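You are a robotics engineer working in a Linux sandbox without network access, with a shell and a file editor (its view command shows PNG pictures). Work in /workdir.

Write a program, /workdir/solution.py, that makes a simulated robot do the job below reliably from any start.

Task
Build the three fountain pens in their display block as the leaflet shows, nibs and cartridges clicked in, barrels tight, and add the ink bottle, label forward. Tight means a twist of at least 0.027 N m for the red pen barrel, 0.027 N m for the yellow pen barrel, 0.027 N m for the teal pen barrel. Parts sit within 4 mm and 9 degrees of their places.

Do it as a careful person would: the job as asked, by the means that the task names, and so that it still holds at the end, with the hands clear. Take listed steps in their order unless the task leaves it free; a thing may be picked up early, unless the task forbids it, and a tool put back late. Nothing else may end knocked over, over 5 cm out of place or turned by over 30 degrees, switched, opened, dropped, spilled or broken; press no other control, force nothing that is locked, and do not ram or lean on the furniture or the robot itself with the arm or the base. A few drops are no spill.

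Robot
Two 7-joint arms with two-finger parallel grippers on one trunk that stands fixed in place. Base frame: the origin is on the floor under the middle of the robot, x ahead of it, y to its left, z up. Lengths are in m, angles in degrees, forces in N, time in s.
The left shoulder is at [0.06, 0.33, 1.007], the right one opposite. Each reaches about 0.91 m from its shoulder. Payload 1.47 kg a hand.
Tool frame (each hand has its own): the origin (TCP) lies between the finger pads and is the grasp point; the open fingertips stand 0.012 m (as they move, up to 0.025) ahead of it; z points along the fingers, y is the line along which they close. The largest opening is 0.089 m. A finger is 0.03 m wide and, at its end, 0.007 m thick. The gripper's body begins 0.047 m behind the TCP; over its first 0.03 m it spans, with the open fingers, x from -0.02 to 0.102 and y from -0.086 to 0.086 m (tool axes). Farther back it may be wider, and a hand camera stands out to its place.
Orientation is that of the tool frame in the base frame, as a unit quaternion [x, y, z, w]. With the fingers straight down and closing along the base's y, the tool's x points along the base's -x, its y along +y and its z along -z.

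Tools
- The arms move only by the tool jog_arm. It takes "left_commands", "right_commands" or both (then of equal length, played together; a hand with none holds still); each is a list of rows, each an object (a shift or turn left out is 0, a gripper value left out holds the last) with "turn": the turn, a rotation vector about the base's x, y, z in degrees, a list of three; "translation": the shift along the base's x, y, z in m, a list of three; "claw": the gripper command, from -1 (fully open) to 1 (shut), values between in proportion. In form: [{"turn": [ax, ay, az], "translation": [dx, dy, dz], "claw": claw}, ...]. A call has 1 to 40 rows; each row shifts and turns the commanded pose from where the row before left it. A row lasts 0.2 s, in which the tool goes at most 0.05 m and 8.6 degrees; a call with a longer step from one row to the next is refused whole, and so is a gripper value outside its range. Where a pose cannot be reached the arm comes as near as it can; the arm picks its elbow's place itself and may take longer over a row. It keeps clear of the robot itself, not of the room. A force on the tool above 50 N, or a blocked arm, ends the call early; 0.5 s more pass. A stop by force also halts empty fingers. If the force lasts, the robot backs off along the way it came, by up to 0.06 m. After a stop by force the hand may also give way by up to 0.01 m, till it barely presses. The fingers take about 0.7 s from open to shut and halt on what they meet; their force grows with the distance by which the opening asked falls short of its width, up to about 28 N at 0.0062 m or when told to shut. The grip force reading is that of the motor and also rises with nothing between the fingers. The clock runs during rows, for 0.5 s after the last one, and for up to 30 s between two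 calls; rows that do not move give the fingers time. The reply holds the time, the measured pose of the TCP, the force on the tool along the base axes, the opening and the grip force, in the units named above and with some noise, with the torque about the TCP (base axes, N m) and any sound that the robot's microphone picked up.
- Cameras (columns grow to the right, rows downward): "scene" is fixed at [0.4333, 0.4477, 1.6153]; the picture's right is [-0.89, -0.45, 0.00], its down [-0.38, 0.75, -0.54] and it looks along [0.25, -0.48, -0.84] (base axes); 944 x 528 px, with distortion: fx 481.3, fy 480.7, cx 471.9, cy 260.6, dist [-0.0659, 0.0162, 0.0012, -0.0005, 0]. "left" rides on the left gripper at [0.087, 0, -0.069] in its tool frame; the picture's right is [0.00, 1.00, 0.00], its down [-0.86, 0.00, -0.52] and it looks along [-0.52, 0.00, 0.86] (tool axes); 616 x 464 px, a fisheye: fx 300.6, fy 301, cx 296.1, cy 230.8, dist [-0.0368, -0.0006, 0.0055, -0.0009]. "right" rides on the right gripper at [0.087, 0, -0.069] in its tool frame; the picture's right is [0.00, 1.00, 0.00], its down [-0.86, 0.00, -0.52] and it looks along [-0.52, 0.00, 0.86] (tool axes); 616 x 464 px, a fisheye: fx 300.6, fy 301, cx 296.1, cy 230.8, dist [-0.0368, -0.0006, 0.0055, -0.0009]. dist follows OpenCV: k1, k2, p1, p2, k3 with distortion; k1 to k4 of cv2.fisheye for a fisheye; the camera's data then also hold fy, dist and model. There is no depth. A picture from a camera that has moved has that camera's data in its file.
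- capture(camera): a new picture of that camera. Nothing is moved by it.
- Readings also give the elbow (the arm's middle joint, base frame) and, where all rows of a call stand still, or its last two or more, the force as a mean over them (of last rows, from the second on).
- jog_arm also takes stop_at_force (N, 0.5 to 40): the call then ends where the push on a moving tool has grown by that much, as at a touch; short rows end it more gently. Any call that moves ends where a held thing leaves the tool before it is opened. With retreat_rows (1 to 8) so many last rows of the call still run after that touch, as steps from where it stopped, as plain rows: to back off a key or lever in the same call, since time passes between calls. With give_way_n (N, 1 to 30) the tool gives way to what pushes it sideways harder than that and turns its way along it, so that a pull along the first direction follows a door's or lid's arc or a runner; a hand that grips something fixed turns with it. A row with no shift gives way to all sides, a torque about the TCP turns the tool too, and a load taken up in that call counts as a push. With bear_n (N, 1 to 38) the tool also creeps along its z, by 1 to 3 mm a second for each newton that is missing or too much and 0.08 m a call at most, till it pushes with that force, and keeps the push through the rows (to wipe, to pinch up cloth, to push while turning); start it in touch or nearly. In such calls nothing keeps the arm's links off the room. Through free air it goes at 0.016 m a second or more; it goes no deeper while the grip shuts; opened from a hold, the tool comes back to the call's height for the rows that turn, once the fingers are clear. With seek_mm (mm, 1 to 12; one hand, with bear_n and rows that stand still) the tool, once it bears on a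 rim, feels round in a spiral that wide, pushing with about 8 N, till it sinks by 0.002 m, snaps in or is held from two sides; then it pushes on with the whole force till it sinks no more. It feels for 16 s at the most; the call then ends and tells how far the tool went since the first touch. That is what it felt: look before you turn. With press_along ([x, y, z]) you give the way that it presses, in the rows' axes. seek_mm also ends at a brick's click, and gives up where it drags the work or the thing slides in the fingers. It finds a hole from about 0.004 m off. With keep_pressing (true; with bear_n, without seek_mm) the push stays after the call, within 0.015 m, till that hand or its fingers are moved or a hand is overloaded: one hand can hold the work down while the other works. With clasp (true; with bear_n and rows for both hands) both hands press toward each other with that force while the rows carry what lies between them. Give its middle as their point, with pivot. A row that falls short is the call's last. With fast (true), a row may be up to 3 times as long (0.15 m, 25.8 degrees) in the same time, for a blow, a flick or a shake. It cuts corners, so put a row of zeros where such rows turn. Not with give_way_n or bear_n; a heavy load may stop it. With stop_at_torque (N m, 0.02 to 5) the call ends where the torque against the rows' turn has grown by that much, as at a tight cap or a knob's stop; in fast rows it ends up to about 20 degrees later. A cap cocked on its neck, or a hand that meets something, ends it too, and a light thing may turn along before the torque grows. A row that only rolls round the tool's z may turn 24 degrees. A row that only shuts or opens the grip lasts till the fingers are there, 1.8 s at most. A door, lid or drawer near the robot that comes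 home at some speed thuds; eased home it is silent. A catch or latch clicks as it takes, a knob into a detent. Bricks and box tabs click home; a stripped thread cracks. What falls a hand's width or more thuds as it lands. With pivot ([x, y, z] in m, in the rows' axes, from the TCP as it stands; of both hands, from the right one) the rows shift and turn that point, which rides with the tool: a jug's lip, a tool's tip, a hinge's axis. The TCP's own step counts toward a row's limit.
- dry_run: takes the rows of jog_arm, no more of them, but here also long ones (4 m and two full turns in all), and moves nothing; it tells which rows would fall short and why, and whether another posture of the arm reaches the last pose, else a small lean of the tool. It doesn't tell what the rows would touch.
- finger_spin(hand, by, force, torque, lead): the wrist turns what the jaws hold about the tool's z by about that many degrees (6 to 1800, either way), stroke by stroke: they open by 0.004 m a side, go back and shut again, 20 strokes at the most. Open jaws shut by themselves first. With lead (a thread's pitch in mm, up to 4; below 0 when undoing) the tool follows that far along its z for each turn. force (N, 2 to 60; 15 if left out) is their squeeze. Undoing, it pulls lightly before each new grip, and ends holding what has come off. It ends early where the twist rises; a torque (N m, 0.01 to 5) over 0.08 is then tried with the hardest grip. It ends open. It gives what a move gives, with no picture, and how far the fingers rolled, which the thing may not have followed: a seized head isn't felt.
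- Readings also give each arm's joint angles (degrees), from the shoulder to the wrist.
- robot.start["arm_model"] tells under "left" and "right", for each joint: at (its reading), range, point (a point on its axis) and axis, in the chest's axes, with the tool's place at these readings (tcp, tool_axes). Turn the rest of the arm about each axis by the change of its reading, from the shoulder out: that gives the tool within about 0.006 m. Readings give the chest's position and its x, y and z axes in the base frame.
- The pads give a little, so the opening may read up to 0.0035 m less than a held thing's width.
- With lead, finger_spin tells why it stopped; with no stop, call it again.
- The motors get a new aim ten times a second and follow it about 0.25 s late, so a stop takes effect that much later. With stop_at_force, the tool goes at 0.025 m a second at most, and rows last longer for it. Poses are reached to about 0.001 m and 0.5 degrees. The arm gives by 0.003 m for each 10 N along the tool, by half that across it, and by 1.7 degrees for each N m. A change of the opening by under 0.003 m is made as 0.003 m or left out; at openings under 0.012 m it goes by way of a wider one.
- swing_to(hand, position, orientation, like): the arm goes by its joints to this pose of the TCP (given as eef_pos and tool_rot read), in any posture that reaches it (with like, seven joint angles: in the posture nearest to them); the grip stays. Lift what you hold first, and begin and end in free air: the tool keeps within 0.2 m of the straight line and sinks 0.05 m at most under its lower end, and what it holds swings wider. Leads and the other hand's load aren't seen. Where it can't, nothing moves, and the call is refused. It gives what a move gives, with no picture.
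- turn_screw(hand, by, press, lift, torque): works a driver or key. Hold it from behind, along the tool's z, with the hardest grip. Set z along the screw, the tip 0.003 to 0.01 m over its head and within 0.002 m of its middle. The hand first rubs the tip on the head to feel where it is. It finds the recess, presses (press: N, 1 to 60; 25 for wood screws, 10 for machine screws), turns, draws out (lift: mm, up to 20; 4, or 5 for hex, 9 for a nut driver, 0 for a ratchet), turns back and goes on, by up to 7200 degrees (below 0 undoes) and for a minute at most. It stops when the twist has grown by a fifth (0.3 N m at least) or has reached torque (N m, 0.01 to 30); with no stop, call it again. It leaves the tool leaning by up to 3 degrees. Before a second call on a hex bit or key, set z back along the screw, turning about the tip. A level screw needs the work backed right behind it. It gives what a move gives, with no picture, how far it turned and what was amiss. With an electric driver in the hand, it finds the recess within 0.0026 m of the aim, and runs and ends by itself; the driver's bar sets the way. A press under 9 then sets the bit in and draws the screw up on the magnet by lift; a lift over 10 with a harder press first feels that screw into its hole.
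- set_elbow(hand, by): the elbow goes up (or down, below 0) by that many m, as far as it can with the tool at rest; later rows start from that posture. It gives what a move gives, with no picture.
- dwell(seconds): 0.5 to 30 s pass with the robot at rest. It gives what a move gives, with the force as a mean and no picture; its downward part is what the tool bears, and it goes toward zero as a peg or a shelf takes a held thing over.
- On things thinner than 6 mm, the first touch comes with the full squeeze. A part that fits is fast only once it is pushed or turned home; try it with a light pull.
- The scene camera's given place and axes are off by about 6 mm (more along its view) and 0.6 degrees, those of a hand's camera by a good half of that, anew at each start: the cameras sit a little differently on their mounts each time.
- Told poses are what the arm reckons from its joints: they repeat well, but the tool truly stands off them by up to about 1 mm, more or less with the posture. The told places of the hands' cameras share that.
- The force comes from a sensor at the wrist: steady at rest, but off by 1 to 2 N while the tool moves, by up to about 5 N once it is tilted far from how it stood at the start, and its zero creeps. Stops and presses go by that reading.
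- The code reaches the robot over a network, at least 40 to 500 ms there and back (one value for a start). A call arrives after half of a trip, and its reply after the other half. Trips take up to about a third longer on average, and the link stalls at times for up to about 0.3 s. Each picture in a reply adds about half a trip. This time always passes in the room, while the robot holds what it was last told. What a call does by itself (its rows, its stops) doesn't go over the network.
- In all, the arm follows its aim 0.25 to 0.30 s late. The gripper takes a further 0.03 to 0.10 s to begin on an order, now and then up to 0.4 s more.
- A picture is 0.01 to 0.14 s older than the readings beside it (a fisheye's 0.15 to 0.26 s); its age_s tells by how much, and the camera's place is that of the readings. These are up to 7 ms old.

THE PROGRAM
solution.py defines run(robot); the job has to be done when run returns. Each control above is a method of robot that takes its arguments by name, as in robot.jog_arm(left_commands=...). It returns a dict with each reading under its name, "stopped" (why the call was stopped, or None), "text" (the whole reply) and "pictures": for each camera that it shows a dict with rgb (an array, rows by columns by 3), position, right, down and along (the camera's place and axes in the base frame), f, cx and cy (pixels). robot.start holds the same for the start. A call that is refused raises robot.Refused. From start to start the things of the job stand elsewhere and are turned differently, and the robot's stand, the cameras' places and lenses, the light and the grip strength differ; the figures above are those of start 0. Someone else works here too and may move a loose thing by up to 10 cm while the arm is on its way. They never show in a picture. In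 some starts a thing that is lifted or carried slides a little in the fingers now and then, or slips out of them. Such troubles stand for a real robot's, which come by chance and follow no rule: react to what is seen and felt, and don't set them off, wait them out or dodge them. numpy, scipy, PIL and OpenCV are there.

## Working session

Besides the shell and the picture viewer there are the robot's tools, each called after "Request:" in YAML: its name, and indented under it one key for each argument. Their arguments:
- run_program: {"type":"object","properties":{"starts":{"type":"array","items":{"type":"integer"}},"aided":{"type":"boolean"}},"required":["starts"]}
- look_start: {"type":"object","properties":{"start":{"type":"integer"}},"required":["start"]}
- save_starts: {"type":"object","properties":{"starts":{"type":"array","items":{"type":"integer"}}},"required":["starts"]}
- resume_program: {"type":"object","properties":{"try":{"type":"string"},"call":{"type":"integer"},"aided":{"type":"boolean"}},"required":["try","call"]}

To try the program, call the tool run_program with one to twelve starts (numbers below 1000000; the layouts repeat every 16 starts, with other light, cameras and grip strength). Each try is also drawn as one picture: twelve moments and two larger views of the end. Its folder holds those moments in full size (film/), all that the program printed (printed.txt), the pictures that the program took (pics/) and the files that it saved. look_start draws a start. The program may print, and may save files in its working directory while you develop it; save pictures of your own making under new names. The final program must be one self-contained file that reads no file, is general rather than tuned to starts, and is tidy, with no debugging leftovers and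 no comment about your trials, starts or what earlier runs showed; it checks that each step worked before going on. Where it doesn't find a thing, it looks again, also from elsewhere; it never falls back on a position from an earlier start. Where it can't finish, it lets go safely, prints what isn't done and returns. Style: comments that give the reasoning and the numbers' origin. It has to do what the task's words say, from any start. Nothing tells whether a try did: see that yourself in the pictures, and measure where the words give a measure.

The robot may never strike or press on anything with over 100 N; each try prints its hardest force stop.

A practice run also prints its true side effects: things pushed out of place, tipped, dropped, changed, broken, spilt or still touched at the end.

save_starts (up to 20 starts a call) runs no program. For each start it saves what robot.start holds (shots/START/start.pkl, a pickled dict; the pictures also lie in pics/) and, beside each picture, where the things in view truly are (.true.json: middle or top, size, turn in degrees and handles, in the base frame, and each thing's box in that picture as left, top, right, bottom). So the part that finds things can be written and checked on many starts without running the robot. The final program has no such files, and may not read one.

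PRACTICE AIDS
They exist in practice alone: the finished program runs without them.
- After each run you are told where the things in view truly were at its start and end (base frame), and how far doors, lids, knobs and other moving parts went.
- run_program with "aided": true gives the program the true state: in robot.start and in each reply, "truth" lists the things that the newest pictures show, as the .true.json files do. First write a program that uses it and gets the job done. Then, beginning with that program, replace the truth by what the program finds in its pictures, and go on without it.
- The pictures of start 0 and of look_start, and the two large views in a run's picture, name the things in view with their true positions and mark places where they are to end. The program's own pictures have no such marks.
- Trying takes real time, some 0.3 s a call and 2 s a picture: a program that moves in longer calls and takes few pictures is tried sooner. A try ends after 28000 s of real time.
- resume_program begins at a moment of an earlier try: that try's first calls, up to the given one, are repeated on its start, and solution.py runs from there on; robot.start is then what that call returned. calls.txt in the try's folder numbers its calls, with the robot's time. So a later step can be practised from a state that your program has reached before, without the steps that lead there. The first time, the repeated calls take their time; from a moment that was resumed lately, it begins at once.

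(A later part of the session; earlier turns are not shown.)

Request:
run_program:
  starts: [49,51,52,54,55,56,57,58,59,60,61,63]
  aided: true

```text
start 49: the program ran to its end; ended at 1007 s after 587 calls; force stops 0; side effects: none; picture: runs/032_start49/film.png
truly, at the start (base frame, m): pen display block middle [0.791, -0.009, 0.756], turned -78.0 degrees; red pen cap middle [0.643, 0.234, 0.775], turned -103.0 degrees; yellow pen cap middle [0.63, 0.176, 0.775], turned -103.0 degrees; teal pen cap middle [0.657, 0.292, 0.775], turned -103.0 degrees; square ink bottle middle [0.607, -0.105, 0.77], turned -72.0 degrees; red nib unit middle [0.57, 0.19, 0.785], turned -103.0 degrees; red ink cartridge middle [0.671, -0.316, 0.769], turned -85.0 degrees; red pen barrel middle [0.725, -0.251, 0.785], turned -85.0 degrees; yellow nib unit middle [0.597, 0.306, 0.785], turned -103.0 degrees; yellow ink cartridge middle [0.666, -0.256, 0.769], turned -85.0 degrees; yellow pen barrel middle [0.731, -0.311, 0.785], turned -85.0 degrees; teal nib unit middle [0.583, 0.248, 0.785], turned -103.0 degrees; teal ink cartridge middle [0.661, -0.196, 0.769], turned -85.0 degrees; teal pen barrel middle [0.72, -0.191, 0.785], turned -85.0 degrees; pen parts rack middle [0.696, -0.254, 0.75], turned -85.0 degrees; pen parts rack middle [0.615, 0.241, 0.765], turned -103.0 degrees
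truly, at the end (base frame, m): pen display block middle [0.791, -0.009, 0.756], turned -78.0 degrees; red pen cap middle [0.77, 0.079, 0.781], turned -77.0 degrees; yellow pen cap middle [0.783, 0.02, 0.781], turned -76.0 degrees; teal pen cap middle [0.795, -0.039, 0.781], turned -79.0 degrees; square ink bottle middle [0.809, -0.092, 0.78], turned -79.0 degrees; red nib unit middle [0.772, 0.079, 0.808], turned -78.0 degrees; red ink cartridge middle [0.702, 0.037, 0.764], turned -46.0 degrees; red pen barrel middle [0.726, -0.253, 0.785], turned -84.0 degrees; yellow nib unit middle [0.784, 0.02, 0.808], turned -77.0 degrees; yellow pen barrel middle [0.784, 0.02, 0.858], turned -59.0 degrees; teal nib unit middle [0.796, -0.039, 0.808], turned -81.0 degrees; teal ink cartridge middle [0.796, -0.039, 0.836], turned -80.0 degrees; teal pen barrel middle [0.796, -0.039, 0.858], turned -77.0 degrees; pen parts rack middle [0.616, 0.24, 0.765], turned -103.0 degrees; pen parts rack middle [0.696, -0.256, 0.75], turned -84.0 degrees
UNFINISHED teal cap add_part it does not go home
UNFINISHED red cartridge add_part stopped in row 4 (right hand): the held thing left the tool; the commanded pose is now the measured one
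UNFINISHED red cartridge add_part it was not between the fingers
UNFINISHED red cartridge add_part it was not between the fingers
FAILED red cartridge
REFUSED swing_to it found no way there; nothing moved Not done: red cartridge, red barrel

start 51: the program ran to its end; ended at 850 s after 442 calls; force stops 0; side effects: none; picture: runs/032_start51/film.png
truly, at the start (base frame, m): pen display block middle [0.739, 0.003, 0.756], turned -63.0 degrees; red pen cap middle [0.726, 0.285, 0.775], turned -57.0 degrees; yellow pen cap middle [0.759, 0.235, 0.775], turned -57.0 degrees; teal pen cap middle [0.694, 0.335, 0.775], turned -57.0 degrees; square ink bottle middle [0.555, -0.118, 0.77], turned -89.0 degrees; red nib unit middle [0.707, 0.201, 0.785], turned -57.0 degrees; red ink cartridge middle [0.67, -0.33, 0.769], turned -120.0 degrees; red pen barrel middle [0.752, -0.308, 0.785], turned -120.0 degrees; yellow nib unit middle [0.642, 0.302, 0.785], turned -57.0 degrees; yellow ink cartridge middle [0.7, -0.278, 0.769], turned -120.0 degrees; yellow pen barrel middle [0.722, -0.36, 0.785], turned -120.0 degrees; teal nib unit middle [0.674, 0.252, 0.785], turned -57.0 degrees; teal ink cartridge middle [0.729, -0.226, 0.769], turned -120.0 degrees; teal pen barrel middle [0.781, -0.256, 0.785], turned -120.0 degrees; pack of birthday cards middle [0.566, -0.87, 0.95], turned -90.0 degrees; pack of birthday cards middle [0.7, -0.737, 1.197], turned 180.0 degrees
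truly, at the end (base frame, m): pen display block middle [0.739, 0.003, 0.756], turned -63.0 degrees; red pen cap middle [0.697, 0.082, 0.781], turned -66.0 degrees; yellow pen cap middle [0.724, 0.029, 0.781], turned -64.0 degrees; teal pen cap middle [0.75, -0.025, 0.781], turned -61.0 degrees; square ink bottle middle [0.777, -0.073, 0.78], turned -62.0 degrees; red nib unit middle [0.698, 0.083, 0.808], turned -66.0 degrees; red pen barrel middle [0.698, 0.083, 0.858], turned -94.0 degrees; yellow nib unit middle [0.725, 0.029, 0.808], turned -64.0 degrees; yellow pen barrel middle [0.725, 0.029, 0.858], turned -87.0 degrees; teal nib unit middle [0.751, -0.024, 0.808], turned -61.0 degrees; teal ink cartridge middle [0.751, -0.024, 0.836], turned -101.0 degrees; teal pen barrel middle [0.751, -0.024, 0.858], turned -97.0 degrees; pen parts rack middle [0.702, 0.274, 0.765], turned -57.0 degrees; pen parts rack middle [0.725, -0.294, 0.75], turned -119.0 degrees
 Done.

start 52: the program ran to its end; ended at 899 s after 413 calls; force stops 0; side effects: none; picture: runs/032_start52/film.png
truly, at the start (base frame, m): pen display block middle [0.696, 0.024, 0.756], turned -96.0 degrees; red pen cap middle [0.705, 0.262, 0.775], turned -93.0 degrees; yellow pen cap middle [0.702, 0.202, 0.775], turned -93.0 degrees; teal pen cap middle [0.707, 0.322, 0.775], turned -93.0 degrees; square ink bottle middle [0.574, -0.187, 0.77], turned -55.0 degrees; red nib unit middle [0.64, 0.205, 0.785], turned -93.0 degrees; red ink cartridge middle [0.729, -0.305, 0.769], turned -99.0 degrees; red pen barrel middle [0.798, -0.255, 0.785], turned -99.0 degrees; yellow nib unit middle [0.646, 0.325, 0.785], turned -93.0 degrees; yellow ink cartridge middle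 [0.739, -0.245, 0.769], turned -99.0 degrees; yellow pen barrel middle [0.788, -0.314, 0.785], turned -99.0 degrees; teal nib unit middle [0.643, 0.265, 0.785], turned -93.0 degrees; teal ink cartridge middle [0.748, -0.186, 0.769], turned -99.0 degrees; teal pen barrel middle [0.807, -0.196, 0.785], turned -99.0 degrees
truly, at the end (base frame, m): pen display block middle [0.696, 0.024, 0.756], turned -96.0 degrees; red pen cap middle [0.704, 0.114, 0.781], turned -95.0 degrees; yellow pen cap middle [0.697, 0.054, 0.781], turned -99.0 degrees; teal pen cap middle [0.69, -0.006, 0.781], turned -98.0 degrees; square ink bottle middle [0.686, -0.059, 0.78], turned -96.0 degrees; red nib unit middle [0.705, 0.114, 0.808], turned -95.0 degrees; red pen barrel middle [0.705, 0.114, 0.858], turned -72.0 degrees; yellow nib unit middle [0.699, 0.054, 0.808], turned -98.0 degrees; yellow pen barrel middle [0.699, 0.054, 0.858], turned -72.0 degrees; teal nib unit middle [0.691, -0.006, 0.808], turned -96.0 degrees; teal ink cartridge middle [0.691, -0.006, 0.836], turned -82.0 degrees; teal pen barrel middle [0.691, -0.006, 0.858], turned -82.0 degrees; pen parts rack middle [0.675, 0.262, 0.765], turned -92.0 degrees; pen parts rack middle [0.768, -0.249, 0.75], turned -99.0 degrees
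 Done.

start 54: the program ran to its end; ended at 968 s after 479 calls; force stops 0; side effects: none; picture: runs/032_start54/film.png
truly, at the start (base frame, m): pen display block middle [0.767, -0.022, 0.756], turned -113.0 degrees; red pen cap middle [0.685, 0.245, 0.775], turned -91.0 degrees; yellow pen cap middle [0.684, 0.185, 0.775], turned -91.0 degrees; teal pen cap middle [0.686, 0.305, 0.775], turned -91.0 degrees; square ink bottle middle [0.57, -0.24, 0.77], turned -80.0 degrees; red nib unit middle [0.622, 0.186, 0.785], turned -91.0 degrees; red ink cartridge middle [0.735, -0.347, 0.769], turned -68.0 degrees; red pen barrel middle [0.768, -0.268, 0.785], turned -68.0 degrees; yellow nib unit middle [0.624, 0.306, 0.785], turned -91.0 degrees; yellow ink cartridge middle [0.712, -0.291, 0.769], turned -68.0 degrees; yellow pen barrel middle [0.79, -0.324, 0.785], turned -68.0 degrees; teal nib unit middle [0.623, 0.246, 0.785], turned -91.0 degrees; teal ink cartridge middle [0.69, -0.235, 0.769], turned -68.0 degrees; teal pen barrel middle [0.745, -0.213, 0.785], turned -68.0 degrees; pen parts rack middle [0.74, -0.28, 0.75], turned -68.0 degrees; pack of birthday cards middle [0.7, -0.737, 0.95], turned 180.0 degrees
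truly, at the end (base frame, m): pen display block middle [0.767, -0.022, 0.756], turned -113.0 degrees; red pen cap middle [0.801, 0.062, 0.781], turned -112.0 degrees; yellow pen cap middle [0.777, 0.007, 0.781], turned -115.0 degrees; teal pen cap middle [0.754, -0.048, 0.781], turned -114.0 degrees; square ink bottle middle [0.733, -0.099, 0.78], turned -114.0 degrees; red pen barrel middle [0.802, 0.061, 0.858], turned -44.0 degrees; yellow nib unit middle [0.778, 0.007, 0.808], turned -116.0 degrees; yellow pen barrel middle [0.778, 0.007, 0.858], turned -48.0 degrees; teal nib unit middle [0.755, -0.049, 0.808], turned -115.0 degrees; teal ink cartridge middle [0.755, -0.049, 0.836], turned -57.0 degrees; teal pen barrel middle [0.755, -0.049, 0.858], turned -61.0 degrees; pen parts rack middle [0.656, 0.246, 0.765], turned -91.0 degrees; pen parts rack middle [0.74, -0.277, 0.75], turned -69.0 degrees
 Done.

start 55: the program ran to its end; ended at 1399 s after 621 calls; force stops 0; side effects: none; picture: runs/032_start55/film.png
truly, at the start (base frame, m): pen display block middle [0.777, -0.014, 0.756], turned -102.0 degrees; red pen cap middle [0.641, 0.163, 0.775], turned -90.0 degrees; yellow pen cap middle [0.641, 0.103, 0.775], turned -90.0 degrees; teal pen cap middle [0.641, 0.223, 0.775], turned -90.0 degrees; square ink bottle middle [0.6, -0.116, 0.77], turned -96.0 degrees; red nib unit middle [0.58, 0.103, 0.785], turned -90.0 degrees; red ink cartridge middle [0.716, -0.372, 0.769], turned -76.0 degrees; red pen barrel middle [0.76, -0.3, 0.785], turned -76.0 degrees; yellow nib unit middle [0.58, 0.223, 0.785], turned -90.0 degrees; yellow ink cartridge middle [0.702, -0.314, 0.769], turned -76.0 degrees; yellow pen barrel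 middle [0.775, -0.358, 0.785], turned -76.0 degrees; teal nib unit middle [0.58, 0.163, 0.785], turned -90.0 degrees; teal ink cartridge middle [0.687, -0.256, 0.769], turned -76.0 degrees; teal pen barrel middle [0.745, -0.241, 0.785], turned -76.0 degrees; pen parts rack middle [0.613, 0.163, 0.765], turned -90.0 degrees; pen parts rack middle [0.731, -0.307, 0.75], turned -76.0 degrees
truly, at the end (base frame, m): pen display block middle [0.777, -0.014, 0.756], turned -102.0 degrees; red pen cap middle [0.795, 0.075, 0.781], turned -102.0 degrees; yellow pen cap middle [0.783, 0.016, 0.781], turned -101.0 degrees; teal pen cap middle [0.768, -0.043, 0.781], turned -108.0 degrees; square ink bottle middle [0.758, -0.096, 0.78], turned -103.0 degrees; red nib unit middle [0.796, 0.074, 0.808], turned -105.0 degrees; red pen barrel middle [0.796, 0.074, 0.858], turned -53.0 degrees; yellow nib unit middle [0.784, 0.016, 0.808], turned -103.0 degrees; yellow pen barrel middle [0.784, 0.016, 0.858], turned -51.0 degrees; teal nib unit middle [0.77, -0.044, 0.808], turned -109.0 degrees; teal ink cartridge middle [0.77, -0.044, 0.836], turned -58.0 degrees; teal pen barrel middle [0.77, -0.044, 0.858], turned -69.0 degrees; pen parts rack middle [0.612, 0.163, 0.765], turned -90.0 degrees; pen parts rack middle [0.73, -0.304, 0.75], turned -77.0 degrees
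UNFINISHED teal barrel tighten it does not get tight
UNFINISHED teal barrel tighten it does not get tight
UNFINISHED teal barrel tighten it does not get tight
FAILED teal barrel Not done: teal barrel

start 56: the program ran to its end; ended at 712 s after 391 calls; force stops 0; side effects: none; picture: runs/032_start56/film.png
truly, at the start (base frame, m): pen display block middle [0.696, -0.015, 0.756], turned -66.0 degrees; red pen cap middle [0.691, 0.27, 0.775], turned -63.0 degrees; yellow pen cap middle [0.718, 0.216, 0.775], turned -63.0 degrees; teal pen cap middle [0.664, 0.323, 0.775], turned -63.0 degrees; square ink bottle middle [0.56, -0.081, 0.77], turned -45.0 degrees; red nib unit middle [0.663, 0.188, 0.785], turned -63.0 degrees; red ink cartridge middle [0.701, -0.354, 0.769], turned -113.0 degrees; red pen barrel middle [0.78, -0.322, 0.785], turned -113.0 degrees; yellow nib unit middle [0.609, 0.295, 0.785], turned -63.0 degrees; yellow ink cartridge middle [0.724, -0.298, 0.769], turned -113.0 degrees; yellow pen barrel middle [0.756, -0.377, 0.785], turned -113.0 degrees; teal nib unit middle [0.636, 0.242, 0.785], turned -63.0 degrees; teal ink cartridge middle [0.748, -0.243, 0.769], turned -113.0 degrees; teal pen barrel middle [0.803, -0.267, 0.785], turned -113.0 degrees
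truly, at the end (base frame, m): pen display block middle [0.696, -0.015, 0.756], turned -66.0 degrees; red pen cap middle [0.634, -0.351, 0.753], turned -95.0 degrees; yellow pen cap middle [0.682, 0.012, 0.781], turned -60.0 degrees; teal pen cap middle [0.706, -0.043, 0.781], turned -65.0 degrees; square ink bottle middle [0.573, -0.06, 0.757], turned -62.0 degrees; red nib unit middle [0.66, -0.353, 0.755], turned -95.0 degrees; red ink cartridge middle [0.695, -0.355, 0.762], turned -95.0 degrees; red pen barrel middle [0.799, -0.322, 0.785], turned -108.0 degrees; yellow nib unit middle [0.683, 0.013, 0.808], turned -62.0 degrees; yellow pen barrel middle [0.683, 0.013, 0.858], turned -68.0 degrees; teal nib unit middle [0.708, -0.043, 0.808], turned -64.0 degrees; teal ink cartridge middle [0.708, -0.043, 0.836], turned -86.0 degrees; teal pen barrel middle [0.708, -0.043, 0.858], turned -81.0 degrees; pen parts rack middle [0.665, 0.257, 0.765], turned -63.0 degrees; leaflet middle [0.997, 0.039, 0.873], turned -101.0 degrees; pen parts rack middle [0.771, -0.314, 0.75], turned -105.0 degrees
UNFINISHED red cartridge add_part it does not go home
UNFINISHED red cartridge add_part it was not between the fingers
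UNFINISHED red cartridge add_part it was not between the fingers
FAILED red cartridge
UNFINISHED ink bottle add_bottle stopped in row 9 (right hand): the held thing left the tool; the commanded pose is now the measured one
UNFINISHED ink bottle add_bottle it slipped from the fingers
UNFINISHED ink bottle add_bottle its label is on no side that the hand can reach
UNFINISHED ink bottle add_bottle the right hand fell short
UNFINISHED ink bottle add_bottle the right hand fell short
UNFINISHED ink bottle add_bottle its label is on no side that the hand can reach
UNFINISHED ink bottle add_bottle the right hand fell short
FAILED ink bottle
UNFINISHED ink bottle add_bottle the right hand fell short Not done: red cartridge, red barrel, ink bottle

start 57: the program ran to its end; ended at 898 s after 463 calls; force stops 0; side effects: none; picture: runs/032_start57/film.png
truly, at the start (base frame, m): pen display block middle [0.723, 0.003, 0.756], turned -78.0 degrees; red pen cap middle [0.71, 0.291, 0.775], turned -104.0 degrees; yellow pen cap middle [0.695, 0.233, 0.775], turned -104.0 degrees; teal pen cap middle [0.724, 0.35, 0.775], turned -104.0 degrees; square ink bottle middle [0.562, -0.156, 0.77], turned -38.0 degrees; red nib unit middle [0.636, 0.248, 0.785], turned -104.0 degrees; red ink cartridge middle [0.675, -0.321, 0.769], turned -88.0 degrees; red pen barrel middle [0.733, -0.259, 0.785], turned -88.0 degrees; yellow nib unit middle [0.664, 0.364, 0.785], turned -104.0 degrees; yellow ink cartridge middle [0.673, -0.261, 0.769], turned -88.0 degrees; yellow pen barrel middle [0.735, -0.319, 0.785], turned -88.0 degrees; teal nib unit middle [0.65, 0.306, 0.785], turned -104.0 degrees; teal ink cartridge middle [0.671, -0.201, 0.769], turned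 -88.0 degrees; teal pen barrel middle [0.731, -0.199, 0.785], turned -88.0 degrees; pack of birthday cards middle [0.566, -0.87, 0.95], turned -90.0 degrees; pack of birthday cards middle [0.7, -0.737, 0.95], turned 180.0 degrees
truly, at the end (base frame, m): pen display block middle [0.723, 0.003, 0.756], turned -78.0 degrees; red pen cap middle [0.701, 0.09, 0.781], turned -78.0 degrees; yellow pen cap middle [0.714, 0.032, 0.781], turned -78.0 degrees; teal pen cap middle [0.727, -0.026, 0.781], turned -78.0 degrees; square ink bottle middle [0.74, -0.079, 0.78], turned -78.0 degrees; red nib unit middle [0.703, 0.091, 0.808], turned -78.0 degrees; red pen barrel middle [0.703, 0.091, 0.858], turned -63.0 degrees; yellow nib unit middle [0.715, 0.032, 0.808], turned -76.0 degrees; yellow pen barrel middle [0.715, 0.032, 0.858], turned -60.0 degrees; teal nib unit middle [0.728, -0.026, 0.808], turned -79.0 degrees; teal ink cartridge middle [0.728, -0.026, 0.836], turned -78.0 degrees; teal pen barrel middle [0.728, -0.026, 0.858], turned -78.0 degrees; pen parts rack middle [0.682, 0.298, 0.765], turned -104.0 degrees; pen parts rack middle [0.703, -0.257, 0.75], turned -89.0 degrees
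 Done.

start 58: the program ran to its end; ended at 1059 s after 522 calls; force stops 0; side effects: none; picture: runs/032_start58/film.png
truly, at the start (base frame, m): pen display block middle [0.696, -0.012, 0.756], turned -97.0 degrees; red pen cap middle [0.646, 0.237, 0.775], turned -87.0 degrees; yellow pen cap middle [0.649, 0.177, 0.775], turned -87.0 degrees; teal pen cap middle [0.642, 0.296, 0.775], turned -87.0 degrees; square ink bottle middle [0.55, -0.202, 0.77], turned -77.0 degrees; red nib unit middle [0.588, 0.173, 0.785], turned -87.0 degrees; red ink cartridge middle [0.706, -0.311, 0.769], turned -105.0 degrees; red pen barrel middle [0.779, -0.269, 0.785], turned -105.0 degrees; yellow nib unit middle [0.58, 0.293, 0.785], turned -87.0 degrees; yellow ink cartridge middle [0.721, -0.254, 0.769], turned -105.0 degrees; yellow pen barrel middle [0.764, -0.327, 0.785], turned -105.0 degrees; teal nib unit middle [0.584, 0.233, 0.785], turned -87.0 degrees; teal ink cartridge middle [0.737, -0.196, 0.769], turned -105.0 degrees; teal pen barrel middle [0.795, -0.211, 0.785], turned -105.0 degrees; pen parts rack middle [0.617, 0.235, 0.765], turned -87.0 degrees
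truly, at the end (base frame, m): pen display block middle [0.696, -0.012, 0.756], turned -97.0 degrees; red pen cap middle [0.704, 0.078, 0.781], turned -96.0 degrees; yellow pen cap middle [0.699, 0.018, 0.781], turned -96.0 degrees; teal pen cap middle [0.691, -0.042, 0.781], turned -99.0 degrees; square ink bottle middle [0.686, -0.096, 0.78], turned -97.0 degrees; red nib unit middle [0.706, 0.078, 0.808], turned -96.0 degrees; red pen barrel middle [0.706, 0.078, 0.858], turned -77.0 degrees; yellow nib unit middle [0.7, 0.018, 0.808], turned -93.0 degrees; yellow pen barrel middle [0.7, 0.018, 0.858], turned -72.0 degrees; teal nib unit middle [0.692, -0.042, 0.808], turned -100.0 degrees; teal ink cartridge middle [0.692, -0.042, 0.836], turned -92.0 degrees; teal pen barrel middle [0.692, -0.042, 0.858], turned -93.0 degrees; pen parts rack middle [0.617, 0.235, 0.765], turned -87.0 degrees; pen parts rack middle [0.75, -0.261, 0.75], turned -105.0 degrees
UNFINISHED yellow cap add_part it does not go home Done.

start 59: the program ran to its end; ended at 980 s after 516 calls; force stops 0; side effects: none; picture: runs/032_start59/film.png
truly, at the start (base frame, m): pen display block middle [0.749, -0.017, 0.756], turned -93.0 degrees; red pen cap middle [0.742, 0.247, 0.775], turned -74.0 degrees; yellow pen cap middle [0.759, 0.189, 0.775], turned -74.0 degrees; teal pen cap middle [0.725, 0.304, 0.775], turned -74.0 degrees; square ink bottle middle [0.572, -0.232, 0.77], turned -86.0 degrees; red nib unit middle [0.7, 0.172, 0.785], turned -74.0 degrees; red ink cartridge middle [0.675, -0.335, 0.769], turned -96.0 degrees; red pen barrel middle [0.741, -0.282, 0.785], turned -96.0 degrees; yellow nib unit middle [0.666, 0.287, 0.785],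 turned -74.0 degrees; yellow ink cartridge middle [0.681, -0.275, 0.769], turned -96.0 degrees; yellow pen barrel middle [0.734, -0.342, 0.785], turned -96.0 degrees; teal nib unit middle [0.683, 0.229, 0.785], turned -74.0 degrees; teal ink cartridge middle [0.688, -0.216, 0.769], turned -96.0 degrees; teal pen barrel middle [0.747, -0.222, 0.785], turned -96.0 degrees; pen parts rack middle [0.711, -0.279, 0.75], turned -96.0 degrees
truly, at the end (base frame, m): pen display block middle [0.749, -0.017, 0.756], turned -93.0 degrees; red pen cap middle [0.752, 0.073, 0.781], turned -94.0 degrees; yellow pen cap middle [0.749, 0.013, 0.781], turned -93.0 degrees; teal pen cap middle [0.747, -0.047, 0.781], turned -93.0 degrees; square ink bottle middle [0.746, -0.103, 0.78], turned -94.0 degrees; red nib unit middle [0.754, 0.073, 0.808], turned -94.0 degrees; red pen barrel middle [0.754, 0.073, 0.858], turned -72.0 degrees; yellow nib unit middle [0.751, 0.013, 0.808], turned -92.0 degrees; yellow pen barrel middle [0.751, 0.013, 0.858], turned -68.0 degrees; teal nib unit middle [0.748, -0.047, 0.808], turned -92.0 degrees; teal ink cartridge middle [0.748, -0.047, 0.836], turned -83.0 degrees; teal pen barrel middle [0.748, -0.047, 0.858], turned -82.0 degrees; pen parts rack middle [0.714, 0.238, 0.765], turned -74.0 degrees; pen parts rack middle [0.71, -0.278, 0.75], turned -97.0 degrees
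UNFINISHED rack of barrels and cartridges survey two looks at the rack of barrels and cartridges do not agree Done.

start 60: the program ran to its end; ended at 800 s after 380 calls; force stops 0; side effects: none; picture: runs/032_start60/film.png
truly, at the start (base frame, m): pen display block middle [0.699, -0.007, 0.756], turned -64.0 degrees; red pen cap middle [0.765, 0.283, 0.775], turned -89.0 degrees; yellow pen cap middle [0.765, 0.223, 0.775], turned -89.0 degrees; teal pen cap middle [0.764, 0.343, 0.775], turned -89.0 degrees; square ink bottle middle [0.574, -0.195, 0.77], turned -64.0 degrees; red nib unit middle [0.704, 0.223, 0.785], turned -89.0 degrees; red ink cartridge middle [0.664, -0.343, 0.769], turned -103.0 degrees; red pen barrel middle [0.736, -0.299, 0.785], turned -103.0 degrees; yellow nib unit middle [0.702, 0.343, 0.785], turned -89.0 degrees; yellow ink cartridge middle [0.677, -0.285, 0.769], turned -103.0 degrees; yellow pen barrel middle [0.722, -0.357, 0.785], turned -103.0 degrees; teal nib unit middle [0.703, 0.283, 0.785], turned -89.0 degrees; teal ink cartridge middle [0.691, -0.227, 0.769], turned -103.0 degrees; teal pen barrel middle [0.749, -0.24, 0.785], turned -103.0 degrees; pack of birthday cards middle [0.566, -0.87, 0.95], turned -90.0 degrees; pack of birthday cards middle [0.7, -0.737, 0.95], turned 180.0 degrees
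truly, at the end (base frame, m): pen display block middle [0.699, -0.007, 0.756], turned -64.0 degrees; red pen cap middle [0.657, 0.073, 0.781], turned -66.0 degrees; yellow pen cap middle [0.685, 0.02, 0.781], turned -66.0 degrees; teal pen cap middle [0.711, -0.034, 0.781], turned -64.0 degrees; square ink bottle middle [0.737, -0.083, 0.78], turned -63.0 degrees; red nib unit middle [0.659, 0.073, 0.808], turned -66.0 degrees; red pen barrel middle [0.659, 0.073, 0.858], turned -73.0 degrees; yellow nib unit middle [0.686, 0.02, 0.808], turned -68.0 degrees; yellow pen barrel middle [0.686, 0.02, 0.858], turned -73.0 degrees; teal nib unit middle [0.712, -0.034, 0.808], turned -63.0 degrees; teal ink cartridge middle [0.712, -0.034, 0.836], turned -86.0 degrees; teal pen barrel middle [0.712, -0.034, 0.858], turned -84.0 degrees; pen parts rack middle [0.706, -0.291, 0.75], turned -103.0 degrees; pen parts rack middle [0.736, 0.283, 0.765], turned -89.0 degrees
 Done.

start 61: the program ran to its end; ended at 1011 s after 447 calls; force stops 0; side effects: none; picture: runs/032_start61/film.png
truly, at the start (base frame, m): pen display block middle [0.711, -0.015, 0.756], turned -85.0 degrees; red pen cap middle [0.709, 0.289, 0.775], turned -61.0 degrees; yellow pen cap middle [0.738, 0.237, 0.775], turned -61.0 degrees; teal pen cap middle [0.68, 0.341, 0.775], turned -61.0 degrees; square ink bottle middle [0.586, -0.099, 0.77], turned -78.0 degrees; red nib unit middle [0.684, 0.206, 0.785], turned -61.0 degrees; red ink cartridge middle [0.701, -0.328, 0.769], turned -80.0 degrees; red pen barrel middle [0.75, -0.259, 0.785], turned -80.0 degrees; yellow nib unit middle [0.626, 0.311, 0.785], turned -61.0 degrees; yellow ink cartridge middle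 [0.69, -0.269, 0.769], turned -80.0 degrees; yellow pen barrel middle [0.76, -0.318, 0.785], turned -80.0 degrees; teal nib unit middle [0.655, 0.259, 0.785], turned -61.0 degrees; teal ink cartridge middle [0.68, -0.21, 0.769], turned -80.0 degrees; teal pen barrel middle [0.739, -0.2, 0.785], turned -80.0 degrees; pen parts rack middle [0.72, -0.264, 0.75], turned -80.0 degrees
truly, at the end (base frame, m): pen display block middle [0.711, -0.015, 0.756], turned -85.0 degrees; red pen cap middle [0.701, 0.075, 0.781], turned -83.0 degrees; yellow pen cap middle [0.707, 0.015, 0.781], turned -84.0 degrees; teal pen cap middle [0.711, -0.045, 0.781], turned -85.0 degrees; square ink bottle middle [0.718, -0.101, 0.78], turned -85.0 degrees; red nib unit middle [0.702, 0.075, 0.808], turned -82.0 degrees; red pen barrel middle [0.702, 0.075, 0.858], turned -50.0 degrees; yellow nib unit middle [0.708, 0.015, 0.808], turned -84.0 degrees; yellow pen barrel middle [0.708, 0.015, 0.858], turned -51.0 degrees; teal nib unit middle [0.712, -0.045, 0.808], turned -84.0 degrees; teal ink cartridge middle [0.712, -0.045, 0.836], turned -71.0 degrees; teal pen barrel middle [0.712, -0.045, 0.858], turned -70.0 degrees; pen parts rack middle [0.684, 0.273, 0.765], turned -61.0 degrees; pen parts rack middle [0.72, -0.264, 0.75], turned -80.0 degrees
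REFUSED swing_to it found no way there; nothing moved Done.

start 63: the program ran to its end; ended at 1117 s after 589 calls; force stops 0; side effects: none; picture: runs/032_start63/film.png
truly, at the start (base frame, m): pen display block middle [0.762, -0.008, 0.756], turned -65.0 degrees; red pen cap middle [0.622, 0.197, 0.775], turned -94.0 degrees; yellow pen cap middle [0.618, 0.137, 0.775], turned -94.0 degrees; teal pen cap middle [0.627, 0.257, 0.775], turned -94.0 degrees; square ink bottle middle [0.586, -0.254, 0.77], turned -70.0 degrees; red nib unit middle [0.556, 0.142, 0.785], turned -94.0 degrees; red ink cartridge middle [0.668, -0.308, 0.769], turned -110.0 degrees; red pen barrel middle [0.745, -0.272, 0.785], turned -110.0 degrees; yellow nib unit middle [0.565, 0.261, 0.785], turned -94.0 degrees; yellow ink cartridge middle [0.689, -0.251, 0.769], turned -110.0 degrees; yellow pen barrel middle [0.724, -0.328, 0.785], turned -110.0 degrees; teal nib unit middle [0.561, 0.202, 0.785], turned -94.0 degrees; teal ink cartridge middle [0.71, -0.195, 0.769], turned -110.0 degrees; teal pen barrel middle [0.766, -0.216, 0.785], turned -110.0 degrees; pen parts rack middle [0.717, -0.262, 0.75], turned -110.0 degrees; pen parts rack middle [0.594, 0.199, 0.765], turned -94.0 degrees
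truly, at the end (base frame, m): pen display block middle [0.762, -0.009, 0.756], turned -64.0 degrees; red pen cap middle [0.722, 0.072, 0.781], turned -67.0 degrees; yellow pen cap middle [0.747, 0.018, 0.781], turned -62.0 degrees; teal pen cap middle [0.773, -0.036, 0.781], turned -64.0 degrees; square ink bottle middle [0.798, -0.085, 0.78], turned -65.0 degrees; red nib unit middle [0.724, 0.073, 0.808], turned -66.0 degrees; red pen barrel middle [0.724, 0.073, 0.858], turned -85.0 degrees; yellow nib unit middle [0.748, 0.019, 0.808], turned -60.0 degrees; yellow pen barrel middle [0.748, 0.019, 0.858], turned -79.0 degrees; teal nib unit middle [0.775, -0.035, 0.808], turned -62.0 degrees; teal ink cartridge middle [0.775, -0.035, 0.836], turned -97.0 degrees; teal pen barrel middle [0.775, -0.035, 0.858], turned -94.0 degrees; pen parts rack middle [0.594, 0.199, 0.765], turned -94.0 degrees; pen parts rack middle [0.717, -0.262, 0.75], turned -110.0 degrees
UNFINISHED yellow cap add_part it does not go home Done.
```

```bash
cd /workdir; ls; cat mk.sh; wc -l src/*.py; cat src/a_head.py src/c_motion.py
```

```text
dev
final.py
mk.sh
pics
runs
shots
solution.py
src
start0
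#!/bin/sh
cd /workdir; cat src/a_head.py src/b_vision.py src/c_motion.py src/d_job.py > final.py
if [ "$1" = dev ]; then cat final.py dev/instrument.py $2 > solution.py; else cp final.py solution.py; fi
python3 -c "import ast;ast.parse(open('/workdir/solution.py').read())"
   42 src/a_head.py
  238 src/b_vision.py
  231 src/c_motion.py
  288 src/d_job.py
  799 total
"""Build three fountain pens in their display block and add the ink bottle.

The order is the leaflet's: caps, nibs, cartridges, barrels, bottle. The block, the two racks
and the bottle are found by fitting their outlines to the hand cameras' pictures, anew before
every grip and every insertion. The last millimetre of each insertion is found by touch.

Lengths are in m, angles in degrees, forces in N. The things' sizes and the heights of their
rims and seats are measured ones; the figures of arms and cameras are from the robot's data.
"""
from collections import namedtuple
from contextlib import suppress
from itertools import permutations

import cv2
import numpy as np
from scipy.spatial.transform import Rotation

UP = np.array([0.0, 0.0, 1.0])
TABLE = 0.74


class Unfinished(Exception):
    """A step did not work; the message tells what was seen or felt."""


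def heading(azimuth):
    """The level unit vector at this azimuth (degrees from the base's x)."""
    angle = np.radians(azimuth)
    return np.stack([np.cos(angle), np.sin(angle), 0 * angle], -1)


def at(point, z):
    return np.array([point[0], point[1], z])


def placed(pose, points):
    """Points given as (to the right, to the back, height) on a thing at pose (x, y, facing),
    in the base frame. Facing is the azimuth along which one looks at the thing's front."""
    axes = np.array([heading(pose[2] - 90), heading(pose[2]), UP])
    return np.asarray(points, float) @ axes + at(pose, 0)


# ---------------------------------------------------------------- moving

OPENING = 0.0888
# Points in the tool's axes. The hand always leans, so that it passes over the neighbouring
# parts, and pinches with the lower corner of its pads; all moves are moves of that corner.
CORNER = np.array([-0.015, 0, 0.0243])
CAMERA = np.array([0.087, 0, -0.069])
WRIST = np.array([-0.076, 0, -0.247])
# Joint angles with elbow up and wrist straight, far from every joint's limit.
EASY_POSTURE = [5, -9, 0, 125, 0, 44, 0]
PAUSE = [{}]  # a row of zeros: the arm lags its aim by a row and would cut corners without it


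def stance(azimuth, lean):
    """The tool's orientation with the fingers pointing this far from straight down toward
    this azimuth, and closing level."""
    lean = np.radians(lean)
    x = np.cos(lean) * heading(azimuth) + np.sin(lean) * UP
    z = np.sin(lean) * heading(azimuth) - np.cos(lean) * UP
    return Rotation.from_matrix(np.array([x, np.cross(z, x), z]).T)


def claw(gap):
    """A row that opens or shuts the fingers to this gap."""
    return [{"claw": 1 - 2 * gap / OPENING}]


class Arm:
    """One arm, the aim that it was last given, and the correction of its camera's mount."""

    def __init__(self, robot, hand):
        self.robot, self.hand = robot, hand
        self.side = 1 if hand == "left" else -1
        self.shoulder = np.array([0.06, 0.33 * self.side, 1.007])
        self.home = np.array([0.555, 0.3 * self.side, 0.995])
        self.mount = np.zeros(6)
        self.hold = 0.0  # how far the foot of what it holds hangs below the corner
        self.read(robot.start)
        self.aim_here()

    def read(self, reply):
        self.rotation = Rotation.from_quat(reply[f"{self.hand}_tool_rot"])
        self.point = reply[f"{self.hand}_eef_pos"] + self.rotation.apply(CORNER)
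        self.force = np.array(reply[f"{self.hand}_contact_force"])
        torque = reply[f"{self.hand}_ft_torque"] - np.cross(self.rotation.apply(CORNER), self.force)
        self.twist = torque[2]  # about the upright through the corner
        self.gap = reply[f"{self.hand}_finger_gap"]
        self.joints = np.array(reply[f"{self.hand}_joint angles"])

    def aim_here(self):
        self.aim, self.aim_rotation, self.owed = self.point, self.rotation, np.zeros(3)

    @property
    def foot(self):
        return self.point[2] - self.hold

    def bearing(self, point):
        return np.degrees(np.arctan2(point[1] - self.shoulder[1], point[0] - self.shoulder[0]))

    def reaches(self, point, azimuth, lean):
        """Up to 0.63 m from shoulder to wrist the elbow is still bent and the arm follows well."""
        wrist = point + stance(azimuth, lean).apply(WRIST - CORNER)
        return np.linalg.norm(wrist - self.shoulder) < 0.63

    def rows(self, point, rotation=None, step=0.04, turn_step=8):
        """Rows that take the corner straight from the last aim to this one."""
        start, first = self.aim, self.aim_rotation
        self.aim, self.aim_rotation = point, first if rotation is None else rotation
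        turn = (self.aim_rotation * first.inv()).as_rotvec(degrees=True)
        count = 1 + int(max(np.linalg.norm(point - start) / step, np.linalg.norm(turn) / turn_step) - 1e-6)
        shares = np.linspace(0, 1, count + 1)[:, None]
        turned = Rotation.from_rotvec(shares * turn, degrees=True) * first
        rows = []
        for shift in np.diff(start + shares * (point - start) - turned.apply(CORNER), axis=0):
            # The robot rounds each shift to 0.1 mm; the remainder goes into the next row.
            rounded = (shift + self.owed).round(4)
            self.owed += shift - rounded
            rows.append({"translation": rounded.tolist(), "turn": (turn / count).tolist()})
        return rows

    def play(self, rows, **stops):
        """Play rows, in calls of at most 40, until one of the calls is stopped."""
        for first in range(0, len(rows), 40):
            reply = self.robot.jog_arm(**{f"{self.hand}_commands": rows[first:first + 40]}, **stops)
            self.read(reply)
            if reply["stopped"]:
                break
        return reply

    def move(self, rows, exact=True):
        """Play rows through free air. Unless the pose is only one to look from, it must be reached."""
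        stopped = self.play(rows)["stopped"]
        if not stopped and np.linalg.norm(self.point - self.aim) > 0.002:
            stopped = self.play(2 * PAUSE)["stopped"]  # it may only be late
        if stopped or np.linalg.norm(self.point - self.aim) > 0.003:
            self.aim_here()
            if stopped or exact:
                raise Unfinished(stopped or f"the {self.hand} hand fell short")
        # Rows are relative, so the aim is eased toward the readings lest the two drift apart;
        # eased only, as a single pose is off by some 0.5 mm.
        self.aim = self.aim + 0.3 * (self.point - self.aim)
        astray = (self.rotation * self.aim_rotation.inv()).as_rotvec()
        self.aim_rotation = Rotation.from_rotvec(0.3 * astray) * self.aim_rotation

    def over(self, point, rotation, clear=0.0, exact=True):
        """Go up, across and down to a pose, crossing with the held part's foot at clear or higher."""
        z = max(self.aim[2], point[2], clear + self.hold)
        rows = self.rows(at(self.aim, z), step=0.03) + PAUSE if z > self.aim[2] + 0.003 else []
        rows += self.rows(at(point, z), rotation)
        self.move(rows + (PAUSE + self.rows(point, step=0.03) if z > point[2] + 0.001 else []), exact)

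    def feel(self, foot, force=2.5):
        """Go down till the foot is at this height; tells whether it touched something first."""
        rows = self.rows(at(self.aim, foot + self.hold), step=0.004)
        touched = bool(self.play(rows, stop_at_force=force)["stopped"])
        if touched:
            self.aim = at(self.aim, self.point[2] - 0.0005)
        return touched

    def release(self, gap):
        self.play(claw(gap))
        self.hold = 0.0

    def stand_off(self, target, azimuth, lean, height, clear):
        """Go where the camera has the target 11 degrees above its axis, clear of the fingers.
        The axis is tilted 31 degrees from the fingers, hence the 20."""
        eye = stance(azimuth, lean).apply(CAMERA - CORNER)
        ahead = (height + eye[2] - target[2]) * np.tan(np.radians(lean - 20))
        point = at(target - eye - ahead * heading(azimuth), height)
        self.over(point, stance(azimuth, lean), clear, exact=False)

    def look(self):
        picture = self.robot.capture(camera=self.hand)["pictures"][self.hand]
        return View(picture, self.gap, self.mount)

    def swing_home(self):
        rotation = stance(0, 20)
        with suppress(self.robot.Refused):  # then the arm goes on in the posture that it has
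            self.read(self.robot.swing_to(hand=self.hand, like=EASY_POSTURE,
                                          position=(self.home - rotation.apply(CORNER)).tolist(),
                                          orientation=rotation.as_quat().tolist()))
            self.aim_here()

    def go_home(self):
        """Draw back to the arm's own side, and untwist it if shoulder or wrist have wound up."""
        if np.linalg.norm(self.point - self.home) > 0.01:
            with suppress(Unfinished):
                self.over(self.home, stance(0, 20))
        if (abs(self.joints[[0, 2, 4]]) > [95, 95, 110]).any():
            self.swing_home()


def peck(arm, aim, rim, inside, goal, play, tries=80):
    """Lower the held part at aim toward the height goal; tells whether its foot got below inside.
    After a touch it is lifted over the rim and tried beside, since dragged along it would take
    the loose work with it. play is how far from the hole's middle the part still goes in."""
    offsets = np.mgrid[-4:4.1:0.2, -4:4.1:0.2, 0:1].reshape(3, -1).T / 1000
    misses = []
    for _ in range(tries):
        asked, touched = arm.aim, arm.feel(goal)
        if arm.gap < 0.004:
            raise Unfinished("it slipped from the fingers")
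        if not touched or arm.foot < inside:
            return True
        if 0.001 < arm.foot - rim < 0.006:  # it met the rim early, so it has slid down in the fingers
            arm.hold += arm.foot - rim - 0.0005
        # Each miss makes the hole less likely where the hand was and, less so, where it was sent.
        # Sight is mostly good to 1 mm, but a part that has tipped in the fingers adds up to 3 mm.
        misses += [(arm.point, 0.75), (at(asked, arm.point[2]), 0.25)]
        odds = (1 + (offsets ** 2).sum(1) / 0.002 ** 2) ** -2
        for point, weight in misses:
            if point[2] - arm.hold >= inside:
                odds *= 1 - weight * np.exp(-((offsets - at(point - aim, 0)) ** 2).sum(1) / (2 * play ** 2))
        lifted = max(arm.foot, rim) + 0.005 + arm.hold
        arm.move(arm.rows(at(arm.aim, lifted), step=0.01) + PAUSE
                 + arm.rows(at(aim + offsets[odds.argmax()], lifted)))
    return False


def seat_cap(arm, aim, azimuth, lean):
    """Lower a cap to its socket's floor; tells whether it got there. Its clip stops on the block's
    top (foot at 0.7635) unless it is within 6 degrees of the socket's notch, and in the notch it
    catches once more (at 0.758) unless the cap is within 0.5 mm of the middle."""
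    for twist in (0, 9, -9, 18, -18):  # it may have turned in the fingers
        arm.move(arm.rows(arm.aim, stance(azimuth + twist, lean)))
        if peck(arm, aim, Block.top, 0.762, 0.752, 0.0008, tries=10):
            return arm.foot < 0.756 or peck(arm, arm.point, Block.top, 0.756, 0.752, 0.0005, tries=40)
    return False


def click(arm, azimuth):
    """Push the held part down, some 5 N more each time; tells whether it snapped in (it takes
    9 to 19 N)."""
    start, snapped = arm.point, False
    for _ in range(9):
        # A leaning hand gives way forward under the load; that is taken back to push straight.
        astray = 0.7 * at(arm.point - start, 0) + 0.001 * heading(azimuth)
        reply = arm.play(arm.rows(arm.aim - astray - 0.006 * UP, step=0.003))
        snapped = "snap" in reply["text"]
        if snapped or reply["stopped"] or arm.force[2] > 26:
            break
    arm.play(arm.rows(at(start, arm.point[2] + 0.0003), step=0.006))
    return snapped


def screw_down(arm, axis, azimuth, half, lean):
    """Turn a barrel clockwise about its axis until it is tight, by strokes of the whole hand
    from half to the one side of this azimuth to half to the other."""
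    # The thread is three turns of 1.6 mm; 70 degrees more take up the play and wind up the pads.
    needed = int(np.ceil((3 * 360 + 70) / (2 * half)))
    for stroke in range(1, needed + 9):
        point = axis - min(0.005, 0.0016 * (stroke - 1) * 2 * half / 360) * UP
        arm.move(arm.rows(point, stance(azimuth + half, lean)))
        # 3.2 mm short of the barrel's width is about 11 N. The pads then slip at about 0.09 N m:
        # well above tight, and too little to turn the block.
        squeeze = claw(0.0128 - 0.0002 * max(0, stroke - needed))
        arm.play(squeeze + arm.rows(point - 0.0004 * UP, stance(azimuth - half, lean)) + 3 * PAUSE)
        if arm.gap < 0.0145:
            raise Unfinished("there is no barrel between the fingers")
        # The sensor's zero creeps and is off while the hand moves, so the twist is what goes at
        # rest when the fingers open. That is good to 0.02 N m, hence 0.05 for the 0.027 asked.
        wound = arm.twist
        arm.play(claw(0.028) + 3 * PAUSE)
        if stroke >= needed and wound - arm.twist > 0.05:
            # The pen has gone along to one side of its notch, and turns back freely to the middle.
            arm.play(claw(0.0128) + 3 * PAUSE + arm.rows(arm.aim, stance(azimuth - half + 4, lean)) + PAUSE)
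            arm.release(0.028)
            return
    raise Unfinished("it does not get tight")
```

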